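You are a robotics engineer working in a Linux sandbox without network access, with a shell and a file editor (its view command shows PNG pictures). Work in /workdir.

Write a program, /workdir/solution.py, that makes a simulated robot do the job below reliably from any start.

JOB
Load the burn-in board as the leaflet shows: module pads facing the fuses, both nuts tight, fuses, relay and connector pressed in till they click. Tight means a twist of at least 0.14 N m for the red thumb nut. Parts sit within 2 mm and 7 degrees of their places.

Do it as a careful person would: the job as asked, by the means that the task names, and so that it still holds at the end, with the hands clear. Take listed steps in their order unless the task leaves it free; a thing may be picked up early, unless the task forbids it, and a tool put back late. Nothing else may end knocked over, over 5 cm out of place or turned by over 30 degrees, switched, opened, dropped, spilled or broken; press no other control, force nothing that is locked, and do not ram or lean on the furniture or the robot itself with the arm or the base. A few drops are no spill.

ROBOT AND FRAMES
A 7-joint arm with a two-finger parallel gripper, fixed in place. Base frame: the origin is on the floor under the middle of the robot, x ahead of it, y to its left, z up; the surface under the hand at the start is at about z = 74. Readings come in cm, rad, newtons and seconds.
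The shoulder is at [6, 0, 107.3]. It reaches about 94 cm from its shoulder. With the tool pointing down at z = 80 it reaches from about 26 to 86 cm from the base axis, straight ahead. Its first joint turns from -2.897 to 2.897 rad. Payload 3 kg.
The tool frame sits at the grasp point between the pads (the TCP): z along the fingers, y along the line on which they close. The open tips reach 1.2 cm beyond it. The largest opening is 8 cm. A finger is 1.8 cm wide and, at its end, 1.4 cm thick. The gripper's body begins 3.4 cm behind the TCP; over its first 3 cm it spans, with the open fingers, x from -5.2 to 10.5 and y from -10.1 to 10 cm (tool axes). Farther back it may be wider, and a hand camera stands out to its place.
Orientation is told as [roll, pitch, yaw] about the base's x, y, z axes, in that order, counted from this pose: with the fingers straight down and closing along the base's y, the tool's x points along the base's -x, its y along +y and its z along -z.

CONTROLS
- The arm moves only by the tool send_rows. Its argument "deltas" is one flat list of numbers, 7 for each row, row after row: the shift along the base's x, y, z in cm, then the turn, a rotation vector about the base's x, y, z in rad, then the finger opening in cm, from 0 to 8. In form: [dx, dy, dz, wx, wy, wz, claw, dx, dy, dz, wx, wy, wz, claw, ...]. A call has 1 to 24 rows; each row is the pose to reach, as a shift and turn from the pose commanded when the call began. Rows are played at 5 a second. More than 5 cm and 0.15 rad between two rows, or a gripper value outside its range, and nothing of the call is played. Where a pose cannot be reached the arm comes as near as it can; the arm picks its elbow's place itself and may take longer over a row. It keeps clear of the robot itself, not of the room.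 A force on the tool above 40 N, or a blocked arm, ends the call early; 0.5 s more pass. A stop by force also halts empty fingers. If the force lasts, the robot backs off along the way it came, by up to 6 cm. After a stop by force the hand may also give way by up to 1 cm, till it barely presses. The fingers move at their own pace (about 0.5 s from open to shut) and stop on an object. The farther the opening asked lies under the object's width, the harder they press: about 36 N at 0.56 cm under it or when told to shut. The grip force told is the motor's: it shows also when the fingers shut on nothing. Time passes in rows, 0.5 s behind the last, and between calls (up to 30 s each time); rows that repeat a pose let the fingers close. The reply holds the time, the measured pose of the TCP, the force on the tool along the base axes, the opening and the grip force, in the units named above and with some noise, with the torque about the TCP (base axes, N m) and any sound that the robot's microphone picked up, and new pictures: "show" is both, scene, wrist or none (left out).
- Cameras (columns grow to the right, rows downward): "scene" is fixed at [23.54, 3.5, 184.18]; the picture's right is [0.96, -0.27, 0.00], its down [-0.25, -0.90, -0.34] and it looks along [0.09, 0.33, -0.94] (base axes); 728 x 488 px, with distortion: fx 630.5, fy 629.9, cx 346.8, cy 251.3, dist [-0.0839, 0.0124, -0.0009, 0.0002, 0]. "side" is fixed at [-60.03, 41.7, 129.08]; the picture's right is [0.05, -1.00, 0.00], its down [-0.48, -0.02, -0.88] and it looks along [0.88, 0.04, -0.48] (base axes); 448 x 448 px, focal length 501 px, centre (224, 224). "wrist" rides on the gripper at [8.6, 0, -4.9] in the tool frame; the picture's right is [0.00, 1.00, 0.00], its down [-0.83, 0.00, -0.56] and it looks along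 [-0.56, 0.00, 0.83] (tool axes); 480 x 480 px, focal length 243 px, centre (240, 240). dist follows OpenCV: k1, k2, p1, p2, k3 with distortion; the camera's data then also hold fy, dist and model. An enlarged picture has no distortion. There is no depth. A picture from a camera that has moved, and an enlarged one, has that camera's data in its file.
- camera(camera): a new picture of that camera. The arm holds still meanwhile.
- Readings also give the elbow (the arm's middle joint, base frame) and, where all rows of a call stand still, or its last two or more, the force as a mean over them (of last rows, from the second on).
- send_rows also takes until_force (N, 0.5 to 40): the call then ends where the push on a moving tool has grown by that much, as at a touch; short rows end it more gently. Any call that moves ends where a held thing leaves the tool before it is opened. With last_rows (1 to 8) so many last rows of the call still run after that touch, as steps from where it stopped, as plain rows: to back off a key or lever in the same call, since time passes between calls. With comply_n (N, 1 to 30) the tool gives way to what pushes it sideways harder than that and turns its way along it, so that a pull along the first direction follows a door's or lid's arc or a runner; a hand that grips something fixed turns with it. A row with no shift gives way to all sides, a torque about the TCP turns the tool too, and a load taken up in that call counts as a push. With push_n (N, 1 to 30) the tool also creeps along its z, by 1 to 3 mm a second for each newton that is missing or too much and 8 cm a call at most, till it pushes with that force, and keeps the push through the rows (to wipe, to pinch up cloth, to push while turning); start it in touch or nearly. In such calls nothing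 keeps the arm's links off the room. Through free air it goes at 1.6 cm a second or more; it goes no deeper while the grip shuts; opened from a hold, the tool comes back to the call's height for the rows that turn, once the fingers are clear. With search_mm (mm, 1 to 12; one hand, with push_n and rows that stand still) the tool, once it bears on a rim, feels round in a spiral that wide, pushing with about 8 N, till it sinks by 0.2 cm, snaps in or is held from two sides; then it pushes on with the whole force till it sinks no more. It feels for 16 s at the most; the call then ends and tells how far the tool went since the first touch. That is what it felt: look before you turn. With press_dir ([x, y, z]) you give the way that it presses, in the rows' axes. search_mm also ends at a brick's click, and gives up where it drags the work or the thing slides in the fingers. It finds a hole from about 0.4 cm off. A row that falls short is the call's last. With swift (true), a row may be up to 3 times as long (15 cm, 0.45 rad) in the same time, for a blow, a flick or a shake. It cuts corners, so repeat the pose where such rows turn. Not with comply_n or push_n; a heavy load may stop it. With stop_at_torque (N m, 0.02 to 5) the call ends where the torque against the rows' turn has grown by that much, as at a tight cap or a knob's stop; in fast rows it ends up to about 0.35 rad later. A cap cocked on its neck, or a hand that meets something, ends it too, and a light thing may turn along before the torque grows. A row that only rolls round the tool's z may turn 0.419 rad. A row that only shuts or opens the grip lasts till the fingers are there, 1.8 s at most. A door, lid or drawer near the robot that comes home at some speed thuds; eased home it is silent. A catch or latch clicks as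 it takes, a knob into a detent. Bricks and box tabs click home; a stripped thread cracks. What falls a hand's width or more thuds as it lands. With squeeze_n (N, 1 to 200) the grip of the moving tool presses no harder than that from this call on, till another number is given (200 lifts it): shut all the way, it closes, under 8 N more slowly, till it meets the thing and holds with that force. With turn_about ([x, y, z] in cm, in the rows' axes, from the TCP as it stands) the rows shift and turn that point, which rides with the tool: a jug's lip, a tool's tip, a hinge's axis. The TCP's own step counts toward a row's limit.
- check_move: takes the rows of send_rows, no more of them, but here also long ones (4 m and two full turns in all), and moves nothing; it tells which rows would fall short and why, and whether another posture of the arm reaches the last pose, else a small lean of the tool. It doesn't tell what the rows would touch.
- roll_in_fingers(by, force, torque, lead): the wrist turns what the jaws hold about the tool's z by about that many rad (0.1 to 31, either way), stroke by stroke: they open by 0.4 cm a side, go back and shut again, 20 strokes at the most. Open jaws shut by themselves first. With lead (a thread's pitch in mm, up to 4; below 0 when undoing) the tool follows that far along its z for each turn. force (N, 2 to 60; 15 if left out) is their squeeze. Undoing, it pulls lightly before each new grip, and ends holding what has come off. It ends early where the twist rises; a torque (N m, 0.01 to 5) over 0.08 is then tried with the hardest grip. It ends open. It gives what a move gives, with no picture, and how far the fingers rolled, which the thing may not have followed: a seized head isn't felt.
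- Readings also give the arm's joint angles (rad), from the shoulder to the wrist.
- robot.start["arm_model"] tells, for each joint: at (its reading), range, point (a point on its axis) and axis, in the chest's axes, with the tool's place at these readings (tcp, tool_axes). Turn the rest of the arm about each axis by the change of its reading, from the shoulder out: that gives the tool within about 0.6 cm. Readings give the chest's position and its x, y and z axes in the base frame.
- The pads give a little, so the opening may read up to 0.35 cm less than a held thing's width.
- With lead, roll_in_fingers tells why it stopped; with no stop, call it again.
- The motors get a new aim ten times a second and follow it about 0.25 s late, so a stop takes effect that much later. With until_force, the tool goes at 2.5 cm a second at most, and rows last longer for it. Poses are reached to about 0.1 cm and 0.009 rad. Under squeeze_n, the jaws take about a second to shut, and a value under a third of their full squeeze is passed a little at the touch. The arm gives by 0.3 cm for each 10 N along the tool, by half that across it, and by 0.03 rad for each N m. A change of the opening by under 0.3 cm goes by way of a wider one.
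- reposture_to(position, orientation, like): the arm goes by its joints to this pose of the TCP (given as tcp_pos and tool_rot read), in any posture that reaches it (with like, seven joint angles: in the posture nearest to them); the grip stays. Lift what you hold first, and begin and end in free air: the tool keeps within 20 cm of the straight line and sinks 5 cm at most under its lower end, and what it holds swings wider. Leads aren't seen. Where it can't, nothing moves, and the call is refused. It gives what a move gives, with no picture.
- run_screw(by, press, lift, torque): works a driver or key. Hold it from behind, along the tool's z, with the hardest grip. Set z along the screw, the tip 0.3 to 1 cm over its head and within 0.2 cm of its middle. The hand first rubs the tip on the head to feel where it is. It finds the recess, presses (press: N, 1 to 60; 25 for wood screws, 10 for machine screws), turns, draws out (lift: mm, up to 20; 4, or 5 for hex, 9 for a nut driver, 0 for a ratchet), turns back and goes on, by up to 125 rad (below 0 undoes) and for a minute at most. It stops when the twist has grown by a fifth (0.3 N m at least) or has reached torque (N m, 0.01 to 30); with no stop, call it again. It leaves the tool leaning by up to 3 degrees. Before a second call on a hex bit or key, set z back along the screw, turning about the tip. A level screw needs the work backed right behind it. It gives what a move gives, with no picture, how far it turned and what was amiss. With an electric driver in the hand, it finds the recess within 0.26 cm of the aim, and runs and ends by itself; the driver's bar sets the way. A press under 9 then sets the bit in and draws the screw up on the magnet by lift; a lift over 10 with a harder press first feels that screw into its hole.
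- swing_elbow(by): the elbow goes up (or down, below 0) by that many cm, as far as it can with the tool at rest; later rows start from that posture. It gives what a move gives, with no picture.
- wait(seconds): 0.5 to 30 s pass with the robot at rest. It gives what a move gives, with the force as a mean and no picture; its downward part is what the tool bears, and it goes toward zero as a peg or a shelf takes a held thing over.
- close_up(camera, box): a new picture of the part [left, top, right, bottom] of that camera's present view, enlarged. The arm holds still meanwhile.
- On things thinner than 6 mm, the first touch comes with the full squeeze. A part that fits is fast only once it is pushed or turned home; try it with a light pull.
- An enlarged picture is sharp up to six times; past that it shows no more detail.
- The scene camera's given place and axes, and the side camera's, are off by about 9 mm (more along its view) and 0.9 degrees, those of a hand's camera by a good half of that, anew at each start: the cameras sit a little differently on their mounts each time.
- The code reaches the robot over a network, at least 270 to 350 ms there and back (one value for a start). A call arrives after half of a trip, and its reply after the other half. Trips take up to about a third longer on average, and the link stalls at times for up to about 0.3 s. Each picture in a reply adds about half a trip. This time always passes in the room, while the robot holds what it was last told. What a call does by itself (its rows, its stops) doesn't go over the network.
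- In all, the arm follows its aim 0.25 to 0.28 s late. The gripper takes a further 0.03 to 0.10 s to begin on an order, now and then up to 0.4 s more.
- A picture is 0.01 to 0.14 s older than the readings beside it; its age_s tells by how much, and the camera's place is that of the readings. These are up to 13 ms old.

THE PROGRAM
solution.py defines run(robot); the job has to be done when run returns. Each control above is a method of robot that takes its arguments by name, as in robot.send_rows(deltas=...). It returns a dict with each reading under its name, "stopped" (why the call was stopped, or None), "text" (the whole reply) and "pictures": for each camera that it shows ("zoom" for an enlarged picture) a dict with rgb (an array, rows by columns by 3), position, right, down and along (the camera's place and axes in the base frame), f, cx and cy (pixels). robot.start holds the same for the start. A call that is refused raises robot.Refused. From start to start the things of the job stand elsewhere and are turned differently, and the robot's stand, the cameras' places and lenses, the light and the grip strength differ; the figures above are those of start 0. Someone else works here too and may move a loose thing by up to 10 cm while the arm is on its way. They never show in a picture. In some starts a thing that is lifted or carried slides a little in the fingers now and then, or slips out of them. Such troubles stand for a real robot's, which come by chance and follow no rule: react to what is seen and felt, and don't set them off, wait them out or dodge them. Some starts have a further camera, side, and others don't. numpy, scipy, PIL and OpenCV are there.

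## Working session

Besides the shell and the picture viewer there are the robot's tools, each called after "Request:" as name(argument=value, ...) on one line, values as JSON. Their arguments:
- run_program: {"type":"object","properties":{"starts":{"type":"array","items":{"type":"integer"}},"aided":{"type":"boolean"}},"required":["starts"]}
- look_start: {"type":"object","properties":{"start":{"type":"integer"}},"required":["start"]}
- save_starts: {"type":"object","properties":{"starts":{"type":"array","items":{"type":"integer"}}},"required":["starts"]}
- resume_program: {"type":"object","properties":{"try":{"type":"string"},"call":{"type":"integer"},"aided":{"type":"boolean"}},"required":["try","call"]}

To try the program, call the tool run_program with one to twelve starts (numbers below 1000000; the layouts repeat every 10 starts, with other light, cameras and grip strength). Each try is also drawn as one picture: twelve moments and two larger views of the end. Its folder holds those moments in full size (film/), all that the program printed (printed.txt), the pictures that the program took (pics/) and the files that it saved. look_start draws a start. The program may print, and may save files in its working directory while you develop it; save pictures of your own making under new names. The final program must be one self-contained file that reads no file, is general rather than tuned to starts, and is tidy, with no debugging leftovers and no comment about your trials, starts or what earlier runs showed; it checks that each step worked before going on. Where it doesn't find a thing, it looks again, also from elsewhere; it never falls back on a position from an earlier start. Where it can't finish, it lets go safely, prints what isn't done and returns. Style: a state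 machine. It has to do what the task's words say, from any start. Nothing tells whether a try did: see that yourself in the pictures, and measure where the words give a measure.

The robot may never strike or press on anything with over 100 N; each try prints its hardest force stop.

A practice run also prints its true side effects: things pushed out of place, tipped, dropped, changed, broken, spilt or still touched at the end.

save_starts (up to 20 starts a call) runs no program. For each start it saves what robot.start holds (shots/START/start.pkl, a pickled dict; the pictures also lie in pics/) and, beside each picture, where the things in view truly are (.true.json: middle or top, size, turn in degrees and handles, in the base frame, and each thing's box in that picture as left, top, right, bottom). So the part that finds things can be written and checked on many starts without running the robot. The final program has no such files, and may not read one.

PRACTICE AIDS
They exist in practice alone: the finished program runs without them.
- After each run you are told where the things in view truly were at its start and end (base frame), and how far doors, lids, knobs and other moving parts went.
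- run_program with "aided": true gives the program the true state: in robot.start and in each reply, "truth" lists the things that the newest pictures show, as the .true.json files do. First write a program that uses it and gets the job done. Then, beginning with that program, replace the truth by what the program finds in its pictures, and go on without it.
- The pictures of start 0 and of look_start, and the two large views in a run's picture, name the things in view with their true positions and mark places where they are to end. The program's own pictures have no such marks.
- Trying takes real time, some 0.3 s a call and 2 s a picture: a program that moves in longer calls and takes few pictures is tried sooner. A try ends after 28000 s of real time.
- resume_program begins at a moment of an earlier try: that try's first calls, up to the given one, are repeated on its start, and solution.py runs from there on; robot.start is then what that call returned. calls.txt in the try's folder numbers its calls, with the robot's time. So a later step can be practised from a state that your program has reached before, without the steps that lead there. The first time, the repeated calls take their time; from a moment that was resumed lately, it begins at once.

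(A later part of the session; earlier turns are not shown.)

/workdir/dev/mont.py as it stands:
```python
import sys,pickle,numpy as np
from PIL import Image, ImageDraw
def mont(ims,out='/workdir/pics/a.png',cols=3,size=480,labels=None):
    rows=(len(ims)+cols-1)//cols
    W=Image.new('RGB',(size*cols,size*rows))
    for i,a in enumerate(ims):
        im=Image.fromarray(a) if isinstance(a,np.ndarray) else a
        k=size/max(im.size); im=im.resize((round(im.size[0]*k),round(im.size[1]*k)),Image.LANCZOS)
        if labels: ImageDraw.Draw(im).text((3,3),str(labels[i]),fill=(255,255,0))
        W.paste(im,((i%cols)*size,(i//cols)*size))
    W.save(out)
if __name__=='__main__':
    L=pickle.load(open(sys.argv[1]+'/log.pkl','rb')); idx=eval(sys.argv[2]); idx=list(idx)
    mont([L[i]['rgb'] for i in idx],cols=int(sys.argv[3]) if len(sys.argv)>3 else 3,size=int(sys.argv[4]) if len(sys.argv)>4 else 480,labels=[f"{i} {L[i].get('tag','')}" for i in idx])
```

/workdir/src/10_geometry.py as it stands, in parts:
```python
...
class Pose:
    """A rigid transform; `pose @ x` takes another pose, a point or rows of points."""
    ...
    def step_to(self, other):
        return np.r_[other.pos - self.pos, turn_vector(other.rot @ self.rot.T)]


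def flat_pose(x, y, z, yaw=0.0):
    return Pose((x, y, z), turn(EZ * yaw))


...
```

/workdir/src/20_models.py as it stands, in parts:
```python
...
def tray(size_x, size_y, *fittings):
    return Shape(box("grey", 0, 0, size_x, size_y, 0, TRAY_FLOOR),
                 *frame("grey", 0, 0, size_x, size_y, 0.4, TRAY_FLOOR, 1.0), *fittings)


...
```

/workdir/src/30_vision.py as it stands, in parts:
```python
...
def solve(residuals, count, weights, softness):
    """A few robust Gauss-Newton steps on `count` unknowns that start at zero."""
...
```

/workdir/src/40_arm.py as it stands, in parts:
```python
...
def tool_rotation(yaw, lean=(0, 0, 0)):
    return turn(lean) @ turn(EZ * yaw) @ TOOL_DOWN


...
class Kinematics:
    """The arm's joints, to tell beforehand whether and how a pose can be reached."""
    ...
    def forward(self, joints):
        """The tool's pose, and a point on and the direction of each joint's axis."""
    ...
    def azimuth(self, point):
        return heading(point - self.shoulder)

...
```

```bash
cd /workdir
cat > dev/t3.py <<'E'
from common import *
st=pickle.load(open(f'shots/2/start.pkl','rb')); K=Kinematics(st); rng=np.random.default_rng(0)
def ik(pose,joints,margin=0.1):
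    low, high = K.limits[:, 0] + margin, K.limits[:, 1] - margin; weight = np.array([1, 1, 1, 30, 30, 30])
    for _ in range(60):
        tool, points, axes = K.forward(joints); error = tool.step_to(pose) * weight
        if np.linalg.norm(error) < 0.05: return joints
        slopes = np.c_[np.cross(axes, tool.pos - points), axes].T * weight[:, None]
        step = (slopes.T @ np.linalg.solve(slopes @ slopes.T + 2 * np.eye(6), error))
        joints = np.clip(joints + step / max(1, np.abs(step).max() / 0.4), low, high)
for B in (flat_pose(48,7.5,75.4,-90*DEG),flat_pose(31.8,43.1,75.4,-45*DEG),flat_pose(35.6,54,75.4,-45*DEG),flat_pose(46,-14,75.4,-135*DEG)):
  for x in (-9.8,-1.8):
    for yaw,lean in ((np.pi,57),(0,42),(0,30)):
        R=B.rot@tool_rotation(yaw+np.pi/2,(lean*DEG,0,0)); P=Pose(B@[x,-6.2,2.2],R); S=[]
        for k in range(25):
            q=ik(P,np.r_[K.azimuth(P.pos)+rng.normal()*.6,rng.uniform(-.3,.8),rng.normal()*.7,2.4,rng.uniform(-2.7,2.7),rng.uniform(0,1),rng.uniform(-3,2)])
            if q is not None and K.forward(q)[1][3,2]>115: S.append(q)
        S.sort(key=lambda q:-np.minimum(q-K.limits[:,0],K.limits[:,1]-q).min())
        print(B.pos[:2],x,lean,len(S),*( [S[0].round(2),'elbow',K.forward(S[0])[1][3].round(),'wrist z',K.forward(S[0])[1][5,2].round(),'normal:',sum(abs(q[4])<1.2 for q in S)] if S else []))
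E
python3 dev/t3.py
```

```text
[48.   7.5] -9.8 57 11 [-1.41 -0.66  2.25  2.66 -2.5   0.62  0.46] elbow [  9.  24. 129.] wrist z 95.0 normal: 0
[48.   7.5] -9.8 42 10 [ 1.12  0.37 -0.54  2.62 -2.58  0.46 -3.06] elbow [ 18.  14. 134.] wrist z 99.0 normal: 0
[48.   7.5] -9.8 30 18 [ 1.99  0.96 -0.99  2.58  2.36  0.35 -1.05] elbow [  1.  29. 122.] wrist z 93.0 normal: 0
[48.   7.5] -1.8 57 5 [ 1.27  0.46 -0.7   2.82 -2.73  0.88  0.33] elbow [ 17.  17. 133.] wrist z 96.0 normal: 0
[48.   7.5] -1.8 42 5 [-0.55  0.35  0.72  2.77 -2.72  0.7  -3.53] elbow [ 23.  -4. 135.] wrist z 98.0 normal: 0
[48.   7.5] -1.8 30 13 [ 1.53  0.62 -0.91  2.62  2.76  0.29 -1.95] elbow [ 14.  22. 130.] wrist z 97.0 normal: 0
[31.8 43.1] -9.8 57 12 [ 1.75  0.47 -0.32  2.49 -2.44  0.75 -0.02] elbow [  5.  22. 132.] wrist z 96.0 normal: 0
[31.8 43.1] -9.8 42 14 [ 1.71  0.47 -0.38  2.38 -2.45  0.37 -3.25] elbow [  6.  21. 132.] wrist z 99.0 normal: 0
[31.8 43.1] -9.8 30 17 [ 1.62  0.49 -0.39  2.29 -2.3   0.1  -3.47] elbow [  8.  22. 131.] wrist z 100.0 normal: 2
[31.8 43.1] -1.8 57 10 [ 1.47  0.41 -0.23  2.61 -2.68  0.84  0.03] elbow [ 10.  20. 133.] wrist z 96.0 normal: 0
[31.8 43.1] -1.8 42 9 [ 0.73  0.4   0.35  2.53 -2.6   0.56 -3.5 ] elbow [ 18.  15. 133.] wrist z 98.0 normal: 0
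[31.8 43.1] -1.8 30 17 [ 2.45  0.9  -0.96  2.45  2.34  0.35 -1.28] elbow [-11.  23. 123.] wrist z 94.0 normal: 0
[35.6 54. ] -9.8 57 15 [ 1.54  0.63 -0.21  2.13 -2.38  0.61 -0.21] elbow [  8.  25. 128.] wrist z 96.0 normal: 0
[35.6 54. ] -9.8 42 21 [ 2.28  1.08 -0.82  1.93  2.42  0.06 -1.26] elbow [ -9.  27. 117.] wrist z 91.0 normal: 8
[35.6 54. ] -9.8 30 17 [ 1.84  0.76 -0.68  2.16 -0.95 -0.19  1.6 ] elbow [  4.  27. 126.] wrist z 96.0 normal: 7
[35.6 54. ] -1.8 57 14 [ 1.04  0.56  0.14  2.27 -2.6   0.74 -0.27] elbow [ 17.  21. 130.] wrist z 96.0 normal: 0
[35.6 54. ] -1.8 42 17 [ 1.4   0.59 -0.27  2.1  -2.54  0.25 -3.33] elbow [ 12.  24. 129.] wrist z 99.0 normal: 0
[35.6 54. ] -1.8 30 20 [ 1.77  0.75 -0.44  2.    2.24 -0.05 -1.53] elbow [  4.  27. 125.] wrist z 95.0 normal: 12
[ 46. -14.] -9.8 57 13 [ 1.15  0.69 -0.89  2.54 -2.06  0.47  0.17] elbow [ 22.  19. 128.] wrist z 96.0 normal: 0
[ 46. -14.] -9.8 42 10 [ 0.42  0.38 -0.38  2.54 -2.1   0.48 -3.34] elbow [ 25.   5. 134.] wrist z 99.0 normal: 2
[ 46. -14.] -9.8 30 8 [ 1.19  0.82 -0.79  2.42  2.17  0.04 -0.77] elbow [ 22.  23. 125.] wrist z 92.0 normal: 2
[ 46. -14.] -1.8 57 14 [ 1.24  0.78 -0.98  2.66 -2.36  0.47  0.54] elbow [ 21.  22. 127.] wrist z 95.0 normal: 0
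[ 46. -14.] -1.8 42 9 [ 0.78  0.45 -0.8   2.64 -2.48  0.39 -2.93] elbow [ 24.   9. 133.] wrist z 99.0 normal: 0
[ 46. -14.] -1.8 30 17 [ 1.28  0.88 -0.94  2.59  2.4   0.24 -1.01] elbow [ 20.  25. 124.] wrist z 93.0 normal: 0
```

```bash
cd /workdir; ls -la . src dev runs; wc -l src/*
```

```text
.:
total 44
drwxr-xr-x  8 agent agent 4096 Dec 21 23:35 .
drwxr-xr-x 22 root  root  4096 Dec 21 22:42 ..
drwxr-xr-x  2 agent agent 4096 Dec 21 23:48 dev
drwxr-xr-x  2 agent agent 4096 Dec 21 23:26 pics
drwxr-xr-x  8 agent agent 4096 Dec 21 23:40 runs
drwxr-xr-x 22 agent agent 4096 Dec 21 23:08 shots
-rw-r--r--  1 agent agent 3861 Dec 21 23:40 solution.py
drwxr-xr-x  2 agent agent 4096 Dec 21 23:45 src
drwxr-xr-x  3 agent agent 4096 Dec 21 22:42 start0

dev:
total 56
drwxr-xr-x 2 agent agent 4096 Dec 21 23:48 .
drwxr-xr-x 8 agent agent 4096 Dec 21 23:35 ..
-rw-r--r-- 1 agent agent  437 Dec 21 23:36 B.pkl
-rw-r--r-- 1 agent agent 2566 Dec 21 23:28 base.py
-rw-r--r-- 1 agent agent  227 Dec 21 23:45 build.py
-rw-r--r-- 1 agent agent 3209 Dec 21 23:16 cal0.py
-rw-r--r-- 1 agent agent 1975 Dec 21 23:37 common.py
-rw-r--r-- 1 agent agent 2351 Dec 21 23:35 meas.py
-rw-r--r-- 1 agent agent 3353 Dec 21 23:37 meas2.py
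-rw-r--r-- 1 agent agent  855 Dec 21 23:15 mont.py
-rw-r--r-- 1 agent agent 1698 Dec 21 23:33 ortho.py
-rw-r--r-- 1 agent agent 1295 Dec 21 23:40 t1.py
-rw-r--r-- 1 agent agent  897 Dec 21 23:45 t2.py
-rw-r--r-- 1 agent agent 1506 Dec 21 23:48 t3.py

runs:
total 32
drwxr-xr-x 8 agent agent 4096 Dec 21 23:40 .
drwxr-xr-x 8 agent agent 4096 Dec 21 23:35 ..
drwxr-xr-x 4 agent agent 4096 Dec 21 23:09 002_start2
drwxr-xr-x 4 agent agent 4096 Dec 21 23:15 003_start2
drwxr-xr-x 4 agent agent 4096 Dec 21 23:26 004_start2
drwxr-xr-x 4 agent agent 4096 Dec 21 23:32 005_start2
drwxr-xr-x 4 agent agent 4096 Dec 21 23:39 006_start2
drwxr-xr-x 4 agent agent 4096 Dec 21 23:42 007_start2

src:
total 44
drwxr-xr-x 2 agent agent  4096 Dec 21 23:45 .
drwxr-xr-x 8 agent agent  4096 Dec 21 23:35 ..
-rw-r--r-- 1 agent agent  6621 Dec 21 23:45 10_geometry.py
-rw-r--r-- 1 agent agent  1875 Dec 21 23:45 20_models.py
-rw-r--r-- 1 agent agent 13525 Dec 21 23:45 30_vision.py
-rw-r--r-- 1 agent agent  7845 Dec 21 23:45 40_arm.py
  170 src/10_geometry.py
   42 src/20_models.py
  277 src/30_vision.py
  172 src/40_arm.py
  661 total
```

```bash
cd /workdir; cat src/10_geometry.py src/20_models.py
```

```text
"""Load the burn-in board: modules, hoods, plate, nuts, fuses, relay and connector.

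Lengths are in cm, angles in rad, forces in N.  The hand camera is calibrated on the board and
the fingers; every part is then found by fitting a small solid model to close-ups, checked in the
hand, set in by feel and checked in its place.  The job runs as a state machine (class Job).
"""
from collections import namedtuple

import cv2
import numpy as np
from scipy.optimize import least_squares
from scipy.spatial.transform import Rotation

# ------------------------------------------------------------------------------------ geometry

EX, EY, EZ = np.eye(3)
DEG = np.pi / 180


def turn(vector):
    """The rotation matrix of a rotation vector."""
    return cv2.Rodrigues(np.asarray(vector, float))[0]


def turn_vector(rot):
    return Rotation.from_matrix(rot).as_rotvec()


def unit(vector):
    return vector / np.maximum(np.linalg.norm(vector, axis=-1, keepdims=True), 1e-9)


def angle_between(a, b):
    return float(np.arccos(np.clip(unit(a) @ unit(b), -1, 1)))


def align(a, b):
    """The smallest rotation that takes direction a to direction b."""
    return turn(unit(np.cross(a, b)) * angle_between(a, b))


def heading(vector):
    return float(np.arctan2(vector[1], vector[0]))


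def ramp(value, zero, one):
    return np.clip((value - zero) / (one - zero), 0, 1)


class Pose:
    """A rigid transform; `pose @ x` takes another pose, a point or rows of points."""

    def __init__(self, pos=(0, 0, 0), rot=None):
        self.pos = np.array(pos, float)
        self.rot = np.eye(3) if rot is None else np.array(rot, float)

    def __matmul__(self, other):
        if isinstance(other, Pose):
            return Pose(self.pos + self.rot @ other.pos, self.rot @ other.rot)
        return np.asarray(other, float) @ self.rot.T + self.pos

    @property
    def inv(self):
        return Pose(-self.pos @ self.rot, self.rot.T)

    def shifted(self, shift):
        return Pose(self.pos + shift, self.rot)

    def raised(self, height):
        return self.shifted(EZ * height)

    def nudged(self, step):
        """Shifted by step[:3] and turned about its own origin by step[3:], in the outer axes."""
        return Pose(self.pos + step[:3], turn(step[3:6]) @ self.rot)

    def step_to(self, other):
        return np.r_[other.pos - self.pos, turn_vector(other.rot @ self.rot.T)]


def flat_pose(x, y, z, yaw=0.0):
    return Pose((x, y, z), turn(EZ * yaw))


Piece = namedtuple("Piece", "colour x y half_x half_y low high round")


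def box(colour, x, y, size_x, size_y, low, high):
    return Piece(colour, x, y, size_x / 2, size_y / 2, low, high, False)


def rod(colour, x, y, diameter, low, high):
    return Piece(colour, x, y, diameter / 2, diameter / 2, low, high, True)


class Shape:
    """A rigid thing made of upright boxes and rods, each of one colour."""

    SIDES = 32

    def __init__(self, *pieces):
        self.pieces = pieces
        self.colours = sorted({piece.colour for piece in pieces} - {""})
        self.corners, self.planes, edges, faces = [], [], [], []
        for piece in pieces:
            ring = self._ring(piece)
            low = np.c_[ring, np.full(len(ring), piece.low)]
            high = np.c_[ring, np.full(len(ring), piece.high)]
            next_low, next_high = np.roll(low, -1, 0), np.roll(high, -1, 0)
            side = unit(np.cross(next_low - low, EZ))
            up = np.tile(EZ, (len(ring), 1))
            edges += [np.stack(ends, 1) for ends in ((low, next_low), (high, next_high), (low, high))]
            faces += [np.stack(pair, 1) for pair in ((side, -up), (side, up), (side, np.roll(side, 1, 0)))]
            self.corners.append(np.r_[low, high])
            self.planes.append((np.r_[side, [EZ, -EZ]], np.r_[(side * low).sum(1), piece.high, -piece.low]))
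        self.edges, self.faces = np.concatenate(edges), np.concatenate(faces)
        self.points = np.concatenate(self.corners)
        self.middle = (self.points.min(0) + self.points.max(0)) / 2
        self.radius = np.linalg.norm(self.points - self.middle, axis=1).max()

    def _ring(self, piece):
        if piece.round:
            around = np.arange(self.SIDES) * 2 * np.pi / self.SIDES
            ring = np.c_[np.cos(around), np.sin(around)]
        else:
            ring = np.array([(1, -1), (1, 1), (-1, 1), (-1, -1)])
        return ring * (piece.half_x, piece.half_y) + (piece.x, piece.y)

    def contour(self, eye, spacing):
        """Evenly spaced (edge, fraction) samples of the pieces' outlines as seen from eye."""
        facing = np.einsum("efk,ek->ef", self.faces, eye - self.edges[:, 0]) > 0
        edges = np.flatnonzero(facing[:, 0] != facing[:, 1])
        lengths = np.linalg.norm(self.edges[edges, 1] - self.edges[edges, 0], axis=1)
        ends = np.cumsum(lengths)
        along = np.arange(spacing / 2, ends[-1], spacing)
        which = np.searchsorted(ends, along)
        return edges[which], 1 - (ends[which] - along) / lengths[which]

    def on_edges(self, edges, fractions):
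        start, end = self.edges[edges, 0], self.edges[edges, 1]
        return start + (end - start) * fractions[:, None]

    def cast(self, eye, rays):
        """For each ray the distance to the first piece that it meets, and that piece's colour."""
        nearest = np.full(len(rays), np.inf)
        colours = np.full(len(rays), "", object)
        for piece, (normals, offsets) in zip(self.pieces, self.planes):
            slope = rays @ normals.T
            slope[np.abs(slope) < 1e-9] = 1e-9
            crossing = (offsets - normals @ eye) / slope
            enter = np.where(slope < 0, crossing, 0).max(1)
            leave = np.where(slope > 0, crossing, np.inf).min(1)
            first = (enter < leave) & (enter < nearest)
            nearest[first], colours[first] = enter[first], piece.colour
        return nearest, colours

    def distance(self, points):
        """How far the points, in the shape's own frame, lie outside it (below 0 inside)."""
        nearest = np.full(len(points), np.inf)
        for piece in self.pieces:
            dx, dy = np.abs(points[:, 0] - piece.x), np.abs(points[:, 1] - piece.y)
            dz = np.maximum(piece.low - points[:, 2], points[:, 2] - piece.high)
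            if piece.round:
                gaps = np.c_[np.hypot(dx, dy) - piece.half_x, dz]
            else:
                gaps = np.c_[dx - piece.half_x, dy - piece.half_y, dz]
            outside = np.linalg.norm(np.maximum(gaps, 0), axis=1)
            nearest = np.minimum(nearest, outside + np.minimum(gaps.max(1), 0))
        return nearest


# -------------------------------------------------------------------------------------- models
# The board's frame lies in the middle of its top: x to the right, y away from the fuses.

TABLE_GUESS = 74.0
BOARD_HEIGHT = 1.42
TRAY_FLOOR = 0.5
SOCKETS = [(x, y) for y in (5.4, 0.2) for x in (-6.6, -0.4, 5.8)]
STUDS = [(-10.8, 2.8), (10.8, 2.8)]
FUSE_HOLDERS = {"purple": -9.8, "orange": -5.8, "red": -1.8}
RELAY_HOLDER, LOOP_HOLDER, HOLDER_ROW = 3.6, 9.2, -5.6
STUD_TOP = 5.48

BOARD = Shape(
    box("", 0, 0, 26.8, 17.2, -BOARD_HEIGHT, -0.2),
    box("green", 0, 0, 26.2, 16.6, -0.2, 0),
    *[box("cream", x, y, 4.13, 2.93, 0, 0.69) for x, y in SOCKETS],
    *[box("black", x, HOLDER_ROW, 2.2, 0.89, 0, 0.87) for x in FUSE_HOLDERS.values()],
    box("black", RELAY_HOLDER, HOLDER_ROW, 2.66, 2.07, 0, 0.8),
    box("green", LOOP_HOLDER, HOLDER_ROW, 3.0, 1.28, 0, 0.9),
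    *[rod("", x, y, 1.1, 0, 0.5) for x, y in STUDS],
    *[rod("", x, y, 0.6, 0.5, STUD_TOP) for x, y in STUDS])


def frame(colour, x, y, size_x, size_y, wall, low, high):
    """Four walls round a rectangle of the given outer size."""
    return [*(box(colour, x + side * (size_x - wall) / 2, y, wall, size_y, low, high) for side in (-1, 1)),
            *(box(colour, x, y + side * (size_y - wall) / 2, size_x, wall, low, high) for side in (-1, 1))]


def tray(size_x, size_y, *fittings):
    return Shape(box("grey", 0, 0, size_x, size_y, 0, TRAY_FLOOR),
                 *frame("grey", 0, 0, size_x, size_y, 0.4, TRAY_FLOOR, 1.0), *fittings)


def fingers(width):
    """The two fingers, in the tool's frame, at a given opening."""
    return Shape(*[piece for side in (-1, 1) for piece in (
        box("", 0, side * (width / 2 + 0.7), 1.8, 1.4, -0.6, 1.2),
        box("", 0, side * (width / 2 + 1.4), 2.0, 1.2, -1.6, -0.6),
        box("", 0, side * (width / 2 + 2.0), 2.2, 1.5, -3.4, -1.6))])
```

```bash
cd /workdir; cat src/30_vision.py
```

```text
# -------------------------------------------------------------------------------------- vision

# Hue, its half width (both in degrees) and the least saturation of each paint.
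PAINTS = {"red": (2, 15, 0.4), "orange": (27, 12, 0.4), "yellow": (50, 13, 0.42), "green": (132, 32, 0.26),
          "blue": (219, 18, 0.38), "purple": (278, 28, 0.26)}


def likeness(colour, rgb):
    """How well each pixel matches a named colour, from 0 to 1."""
    red, green, blue = np.moveaxis(np.asarray(rgb, np.float32), -1, 0)
    value = np.maximum(np.maximum(red, green), blue)
    a, b = red - (green + blue) / 2, (green - blue) * np.float32(0.866)
    chroma = np.hypot(a, b)
    saturation = chroma / (value + 10)
    if colour in PAINTS:
        hue, width, least = PAINTS[colour]
        off = np.abs((np.degrees(np.arctan2(b, a)) - hue + 180) % 360 - 180)
        return ramp(off, width + 3, width - 3) * ramp(saturation, least - 0.07, least + 0.07)
    if colour == "black":
        return ramp(value, 110, 70) * ramp(chroma, 30, 18)
    if colour == "white":
        return ramp(value, 70, 200) * ramp(saturation, 0.3, 0.2) * ramp(a, -14, -2)
    if colour == "cream":
        return ramp(value, 70, 130) * ramp(a, -5, 12)
    if colour == "grey":
        return ramp(value, 60, 100) * ramp(saturation, 0.3, 0.2) * ramp(a / (value + 10), -0.07, -0.02)
    return np.zeros(value.shape, np.float32)


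class View:
    """A picture and the camera that took it; `mount` corrects the place that was told."""

    def __init__(self, picture, told=None, mount=None, gain=1.0):
        axes = np.array([picture["right"], picture["down"], picture["along"]]).T
        self.told = told or Pose(picture["position"], Rotation.from_matrix(axes).as_matrix())
        self.pose = self.told @ (mount or Pose())
        self.focal = np.array([picture["f"], picture.get("fy", picture["f"])])
        self.centre = np.array([picture["cx"], picture["cy"]]) - 0.5
        self.bend = np.array(picture.get("dist", (0, 0)))[:2]
        self.rgb = (picture["rgb"] * gain).astype(np.float32)
        self.size = np.array(self.rgb.shape[1::-1])
        self.blockers = []

    def project(self, points, pose=None):
        local = (pose or self.pose).inv @ points
        flat = local[..., :2] / np.maximum(local[..., 2:], 1e-3)
        if self.bend.any():
            square = np.minimum((flat ** 2).sum(-1, keepdims=True), 1.0)
            flat = flat * (1 + self.bend[0] * square + self.bend[1] * square ** 2)
        return flat * self.focal + self.centre

    def rays(self, pixels):
        flat = (np.atleast_2d(pixels) - self.centre) / self.focal
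        return unit(np.c_[flat, np.ones(len(flat))] @ self.pose.rot.T)

    def at_height(self, pixel, z):
        ray = self.rays(pixel)[0]
        return self.pose.pos + ray * (z - self.pose.pos[2]) / min(ray[2], -1e-3)

    def scale(self, point):
        """Pixels per cm at a point."""
        return self.focal[0] / max((self.pose.inv @ point)[2], 1.0)

    def shows(self, pixels, margin=0):
        return ((pixels >= margin) & (pixels <= self.size - 1 - margin)).all(-1)

    def sample(self, pixels):
        return cv2.remap(self.rgb, pixels.astype(np.float32), None, cv2.INTER_LINEAR,
                         borderMode=cv2.BORDER_REPLICATE)

    def cast(self, things, pixels):
        """The distance and colour of what each pixel should show of the (shape, pose) things."""
        rays = self.rays(pixels)
        nearest, colours = np.full(len(rays), np.inf), np.full(len(rays), "", object)
        for shape, pose in things:
            distance, colour = shape.cast(pose.inv @ self.pose.pos, rays @ pose.rot)
            first = distance < nearest
            nearest[first], colours[first] = distance[first], colour[first]
        return nearest, colours


Outline = namedtuple("Outline", "edges fractions points normals offsets weights expected")


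def find_outline(view, shape, pose, reach):
    """Pair points on the shape's visible outline with the colour edges within reach (cm) of them."""
    scale = view.scale(pose @ shape.middle)
    spacing = max(4 / scale, shape.radius / 40)
    edges, fractions = shape.contour(pose.inv @ view.pose.pos, spacing)
    points = shape.on_edges(edges, fractions)
    pixels = view.project(pose @ points)
    seen = view.shows(pixels, 6)
    edges, fractions, points, pixels = edges[seen], fractions[seen], points[seen], pixels[seen]
    tangents = unit(view.project(pose @ shape.on_edges(edges, fractions + 0.01)) - pixels)
    normals = np.c_[-tangents[:, 1], tangents[:, 0]]

    distance = np.linalg.norm(pose @ points - view.pose.pos, axis=1)
    things = [(shape, pose), *view.blockers]
    near_a, side_a = view.cast(things, pixels - 1.5 * normals)
    near_b, side_b = view.cast(things, pixels + 1.5 * normals)
    seen = (side_a != side_b) & (np.maximum(near_a, near_b) > distance - 0.15)
    for side in (-4, 0, 4):
        seen &= view.cast(view.blockers, pixels + side * normals)[0] > distance - 0.05
    edges, fractions, points, pixels, normals, side_a, side_b = (
        values[seen] for values in (edges, fractions, points, pixels, normals, side_a, side_b))
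    if not seen.any():
        return Outline(edges, fractions, points, normals, np.zeros(0), np.zeros(0), 0)

    span, depth = int(np.ceil(max(reach * scale, 2))), 3
    steps = np.arange(-span - depth, span + depth + 1)
    profile = view.sample(pixels[:, None] + steps[:, None] * normals[:, None])
    match = np.zeros(profile.shape[:2], np.float32)
    for colour in {*side_a, *side_b}:
        sign = (side_a == colour).astype(np.float32) - (side_b == colour)
        match += sign[:, None] * likeness(colour, profile)
    drop = cv2.filter2D(match, -1, np.float32([[1] * depth + [0] + [-1] * depth]) / depth)
    slope = np.linalg.norm(np.gradient(profile, axis=1), axis=2)
    merit = np.minimum(drop, 1) * np.minimum(slope / 25, 1) ** 0.5 * (1 - 0.3 * (steps / (span + depth)) ** 2)
    best = merit[:, depth:-depth].argmax(1) + depth
    rows = np.arange(len(best))
    window = best[:, None] + np.arange(-2, 3)
    mass = slope[rows[:, None], window] ** 2 + 1e-6
    shift = (mass * steps[window]).sum(1) / mass.sum(1)
    offsets = (pixels * normals).sum(1) + shift
    weights = ramp(merit[rows, best], 0.08, 0.4)
    return Outline(edges, fractions, points, normals, offsets, weights, len(points))


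def misfit(view, outline, pose, camera=None):
    """The signed distances, in cm at the thing, between a posed outline and its edges."""
    pixels = view.project(pose @ outline.points, camera)
    return ((pixels * outline.normals).sum(1) - outline.offsets) / view.scale(pose.pos)


def solve(residuals, count, weights, softness):
    """A few robust Gauss-Newton steps on `count` unknowns that start at zero."""
    x = np.zeros(count)
    for _ in range(3):
        now = residuals(x)
        slopes = np.array([residuals(x + step) - now for step in np.eye(count) * 1e-4]).T / 1e-4
        weighted = slopes.T * (weights / (1 + (now / softness) ** 2))
        x = x - np.linalg.solve(weighted @ slopes + 1e-2 * np.eye(count), weighted @ now)
    return x


FREE = np.eye(6)
LEVEL = FREE[[0, 1, 2, 5]]
SLIDING = FREE[[0, 1, 5]]


def fit(views, shape, pose, freedom=FREE, reaches=(0.3, 0.2, 0.12, 0.07, 0.05)):
    """Refine a pose along the given freedoms; also gives the share of the outline that agrees."""
    share = 0.0
    for reach in reaches:
        outlines = [find_outline(view, shape, pose, reach) for view in views]
        weights = np.concatenate([outline.weights for outline in outlines])
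        if weights.sum() < 8:
            return pose, 0.0

        def residuals(x, start=pose, outlines=outlines):
            moved = start.nudged(x @ freedom)
            return np.concatenate([misfit(view, line, moved) for view, line in zip(views, outlines)])

        x = solve(residuals, len(freedom), weights, reach / 3)
        slack = max(0.035, 1.2 / min(view.scale(pose.pos) for view in views))
        share = float(np.mean((np.abs(residuals(x)) < slack) & (weights > 0.2)))
        pose = pose.nudged(x @ freedom)
    return pose, share


class Plan:
    """A picture redrawn as seen from above on a level plane, `half` cm to each side of a point."""

    def __init__(self, view, middle, half, density):
        self.eye, self.middle, self.density = view.pose.pos, np.asarray(middle, float), density
        self.radius = int(half * density)
        steps = np.arange(-self.radius, self.radius + 1) / density
        self.points = self.middle + np.stack([*np.meshgrid(steps, steps), np.zeros((len(steps),) * 2)], -1)
        pixels = view.project(self.points)
        self.seen = view.shows(pixels)
        self.rgb = view.sample(pixels)

    def map(self, colour):
        return likeness(colour, self.rgb) * self.seen

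    def cells(self, points):
        """Where points appear on the plane, in cells from its middle."""
        rays = points - self.eye
        flat = self.eye + rays * (self.middle[2] - self.eye[2]) / np.minimum(rays[:, 2:], -1e-3)
        return (flat - self.middle)[:, :2] * self.density

    def paint(self, shape, pose, radius):
        """The colour numbers (from 1) that a thing shows within `radius` cells of the middle."""
        labels = np.zeros((2 * radius + 1,) * 2, np.uint8)
        from_below = (pose.inv @ self.eye)[2] < shape.middle[2]
        for index in np.argsort([piece.low for piece in shape.pieces])[::-1 if from_below else 1]:
            corners = np.round((self.cells(pose @ shape.corners[index]) + radius) * 8).astype(np.int32)
            colour = shape.pieces[index].colour
            number = shape.colours.index(colour) + 1 if colour else 0
            cv2.fillConvexPoly(labels, cv2.convexHull(corners), number, shift=3)
        return labels


def search(view, shape, guesses, slack):
    """Slide each guessed pose by up to `slack` cm till its colours match; (score, pose), best first."""
    middle = guesses[0] @ shape.middle
    density = float(np.clip(30 / shape.radius, 4, 16))
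    slant = np.linalg.norm(middle - view.pose.pos) / (view.pose.pos[2] - middle[2])
    half = shape.radius * min(slant, 2) * 1.1 + 0.4
    plan = Plan(view, middle, half + slack, density)
    radius = int(half * density)
    maps = [plan.map(colour) for colour in shape.colours]
    margin = np.ones((2 * max(2, round(0.22 * density)) + 1,) * 2, np.uint8)
    found = []
    for guess in guesses:
        labels = plan.paint(shape, guess, radius)
        total, weights = 0, 0
        for number, seen in enumerate(maps, 1):
            inside = (labels == number).astype(np.uint8)
            if inside.sum() < 8:
                continue
            around = cv2.dilate(inside, margin) - inside
            template = (inside / inside.sum() - around / max(around.sum(), 1)).astype(np.float32)
            weight = np.sqrt(inside.sum())
            total = total + weight * cv2.matchTemplate(seen, template, cv2.TM_CCORR)
            weights += weight
        _, score, _, cell = cv2.minMaxLoc(total / weights)
        found.append((score, guess.shifted(np.r_[(np.array(cell) + radius - plan.radius) / density, 0])))
    return sorted(found, key=lambda item: -item[0])


def blobs(plan, colour, least, most, allowed=True):
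    """The middles of the patches of a colour whose area (cm2) lies in a range, largest first."""
    mask = ((plan.map(colour) > 0.5) & allowed).astype(np.uint8)
    thin = 2 * round(0.15 * plan.density) + 1
    mask = cv2.morphologyEx(mask, cv2.MORPH_OPEN, cv2.getStructuringElement(cv2.MORPH_ELLIPSE, (thin, thin)))
    _, _, stats, middles = cv2.connectedComponentsWithStats(mask)
    areas = stats[:, cv2.CC_STAT_AREA] / plan.density ** 2
    return [plan.middle + np.r_[(middles[index] - plan.radius) / plan.density, 0]
            for index in np.argsort(-areas) if index and least <= areas[index] <= most]


def spot_board(view):
    """The best (score, pose) for the board in a wide picture."""
    below = np.r_[np.clip(view.at_height(view.centre, TABLE_GUESS)[:2], -60, 60), TABLE_GUESS + BOARD_HEIGHT]
    best = (0.0, None)
    for middle in blobs(Plan(view, below, 90, 3), "green", 60, 600)[:2]:
        guesses = [flat_pose(*middle, yaw) for yaw in np.arange(0, 360, 5) * DEG]
        best = max(best, search(view, BOARD, guesses, 6)[0], key=lambda item: item[0])
    return best


def calibrate(views, board):
    """The hand camera's mounting error and the board's pose, from several views of the board."""
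    outlines, used = [], []
    for view in views:
        guesses = [board.nudged(np.r_[0, 0, 0, 0, 0, yaw]) for yaw in np.arange(-4, 5, 2) * DEG]
        pose, _ = fit([view], BOARD, search(view, BOARD, guesses, 2.5)[0][1], LEVEL, (0.6, 0.4, 0.25))
        pose, share = fit([view], BOARD, pose, FREE, (0.25, 0.15, 0.1))
        if share > 0.5:
            outlines.append(find_outline(view, BOARD, pose, 0.1))
            used.append(view)
    if len(used) < len(views) - 1:
        return None

    def residuals(x):
        pose = board.nudged(x[6:] @ LEVEL)
        misfits = [misfit(view, line, pose, view.told @ Pose().nudged(x[:6])) * line.weights
                   for view, line in zip(used, outlines)]
        return np.concatenate([*misfits, [0.5 * (pose.pos[2] - BOARD_HEIGHT - TABLE_GUESS)]])

    result = least_squares(residuals, np.zeros(10), loss="soft_l1", f_scale=0.03)
    if np.median(np.abs(result.fun)) > 0.04:
        return None
    return Pose().nudged(result.x[:6]), board.nudged(result.x[6:] @ LEVEL)
```

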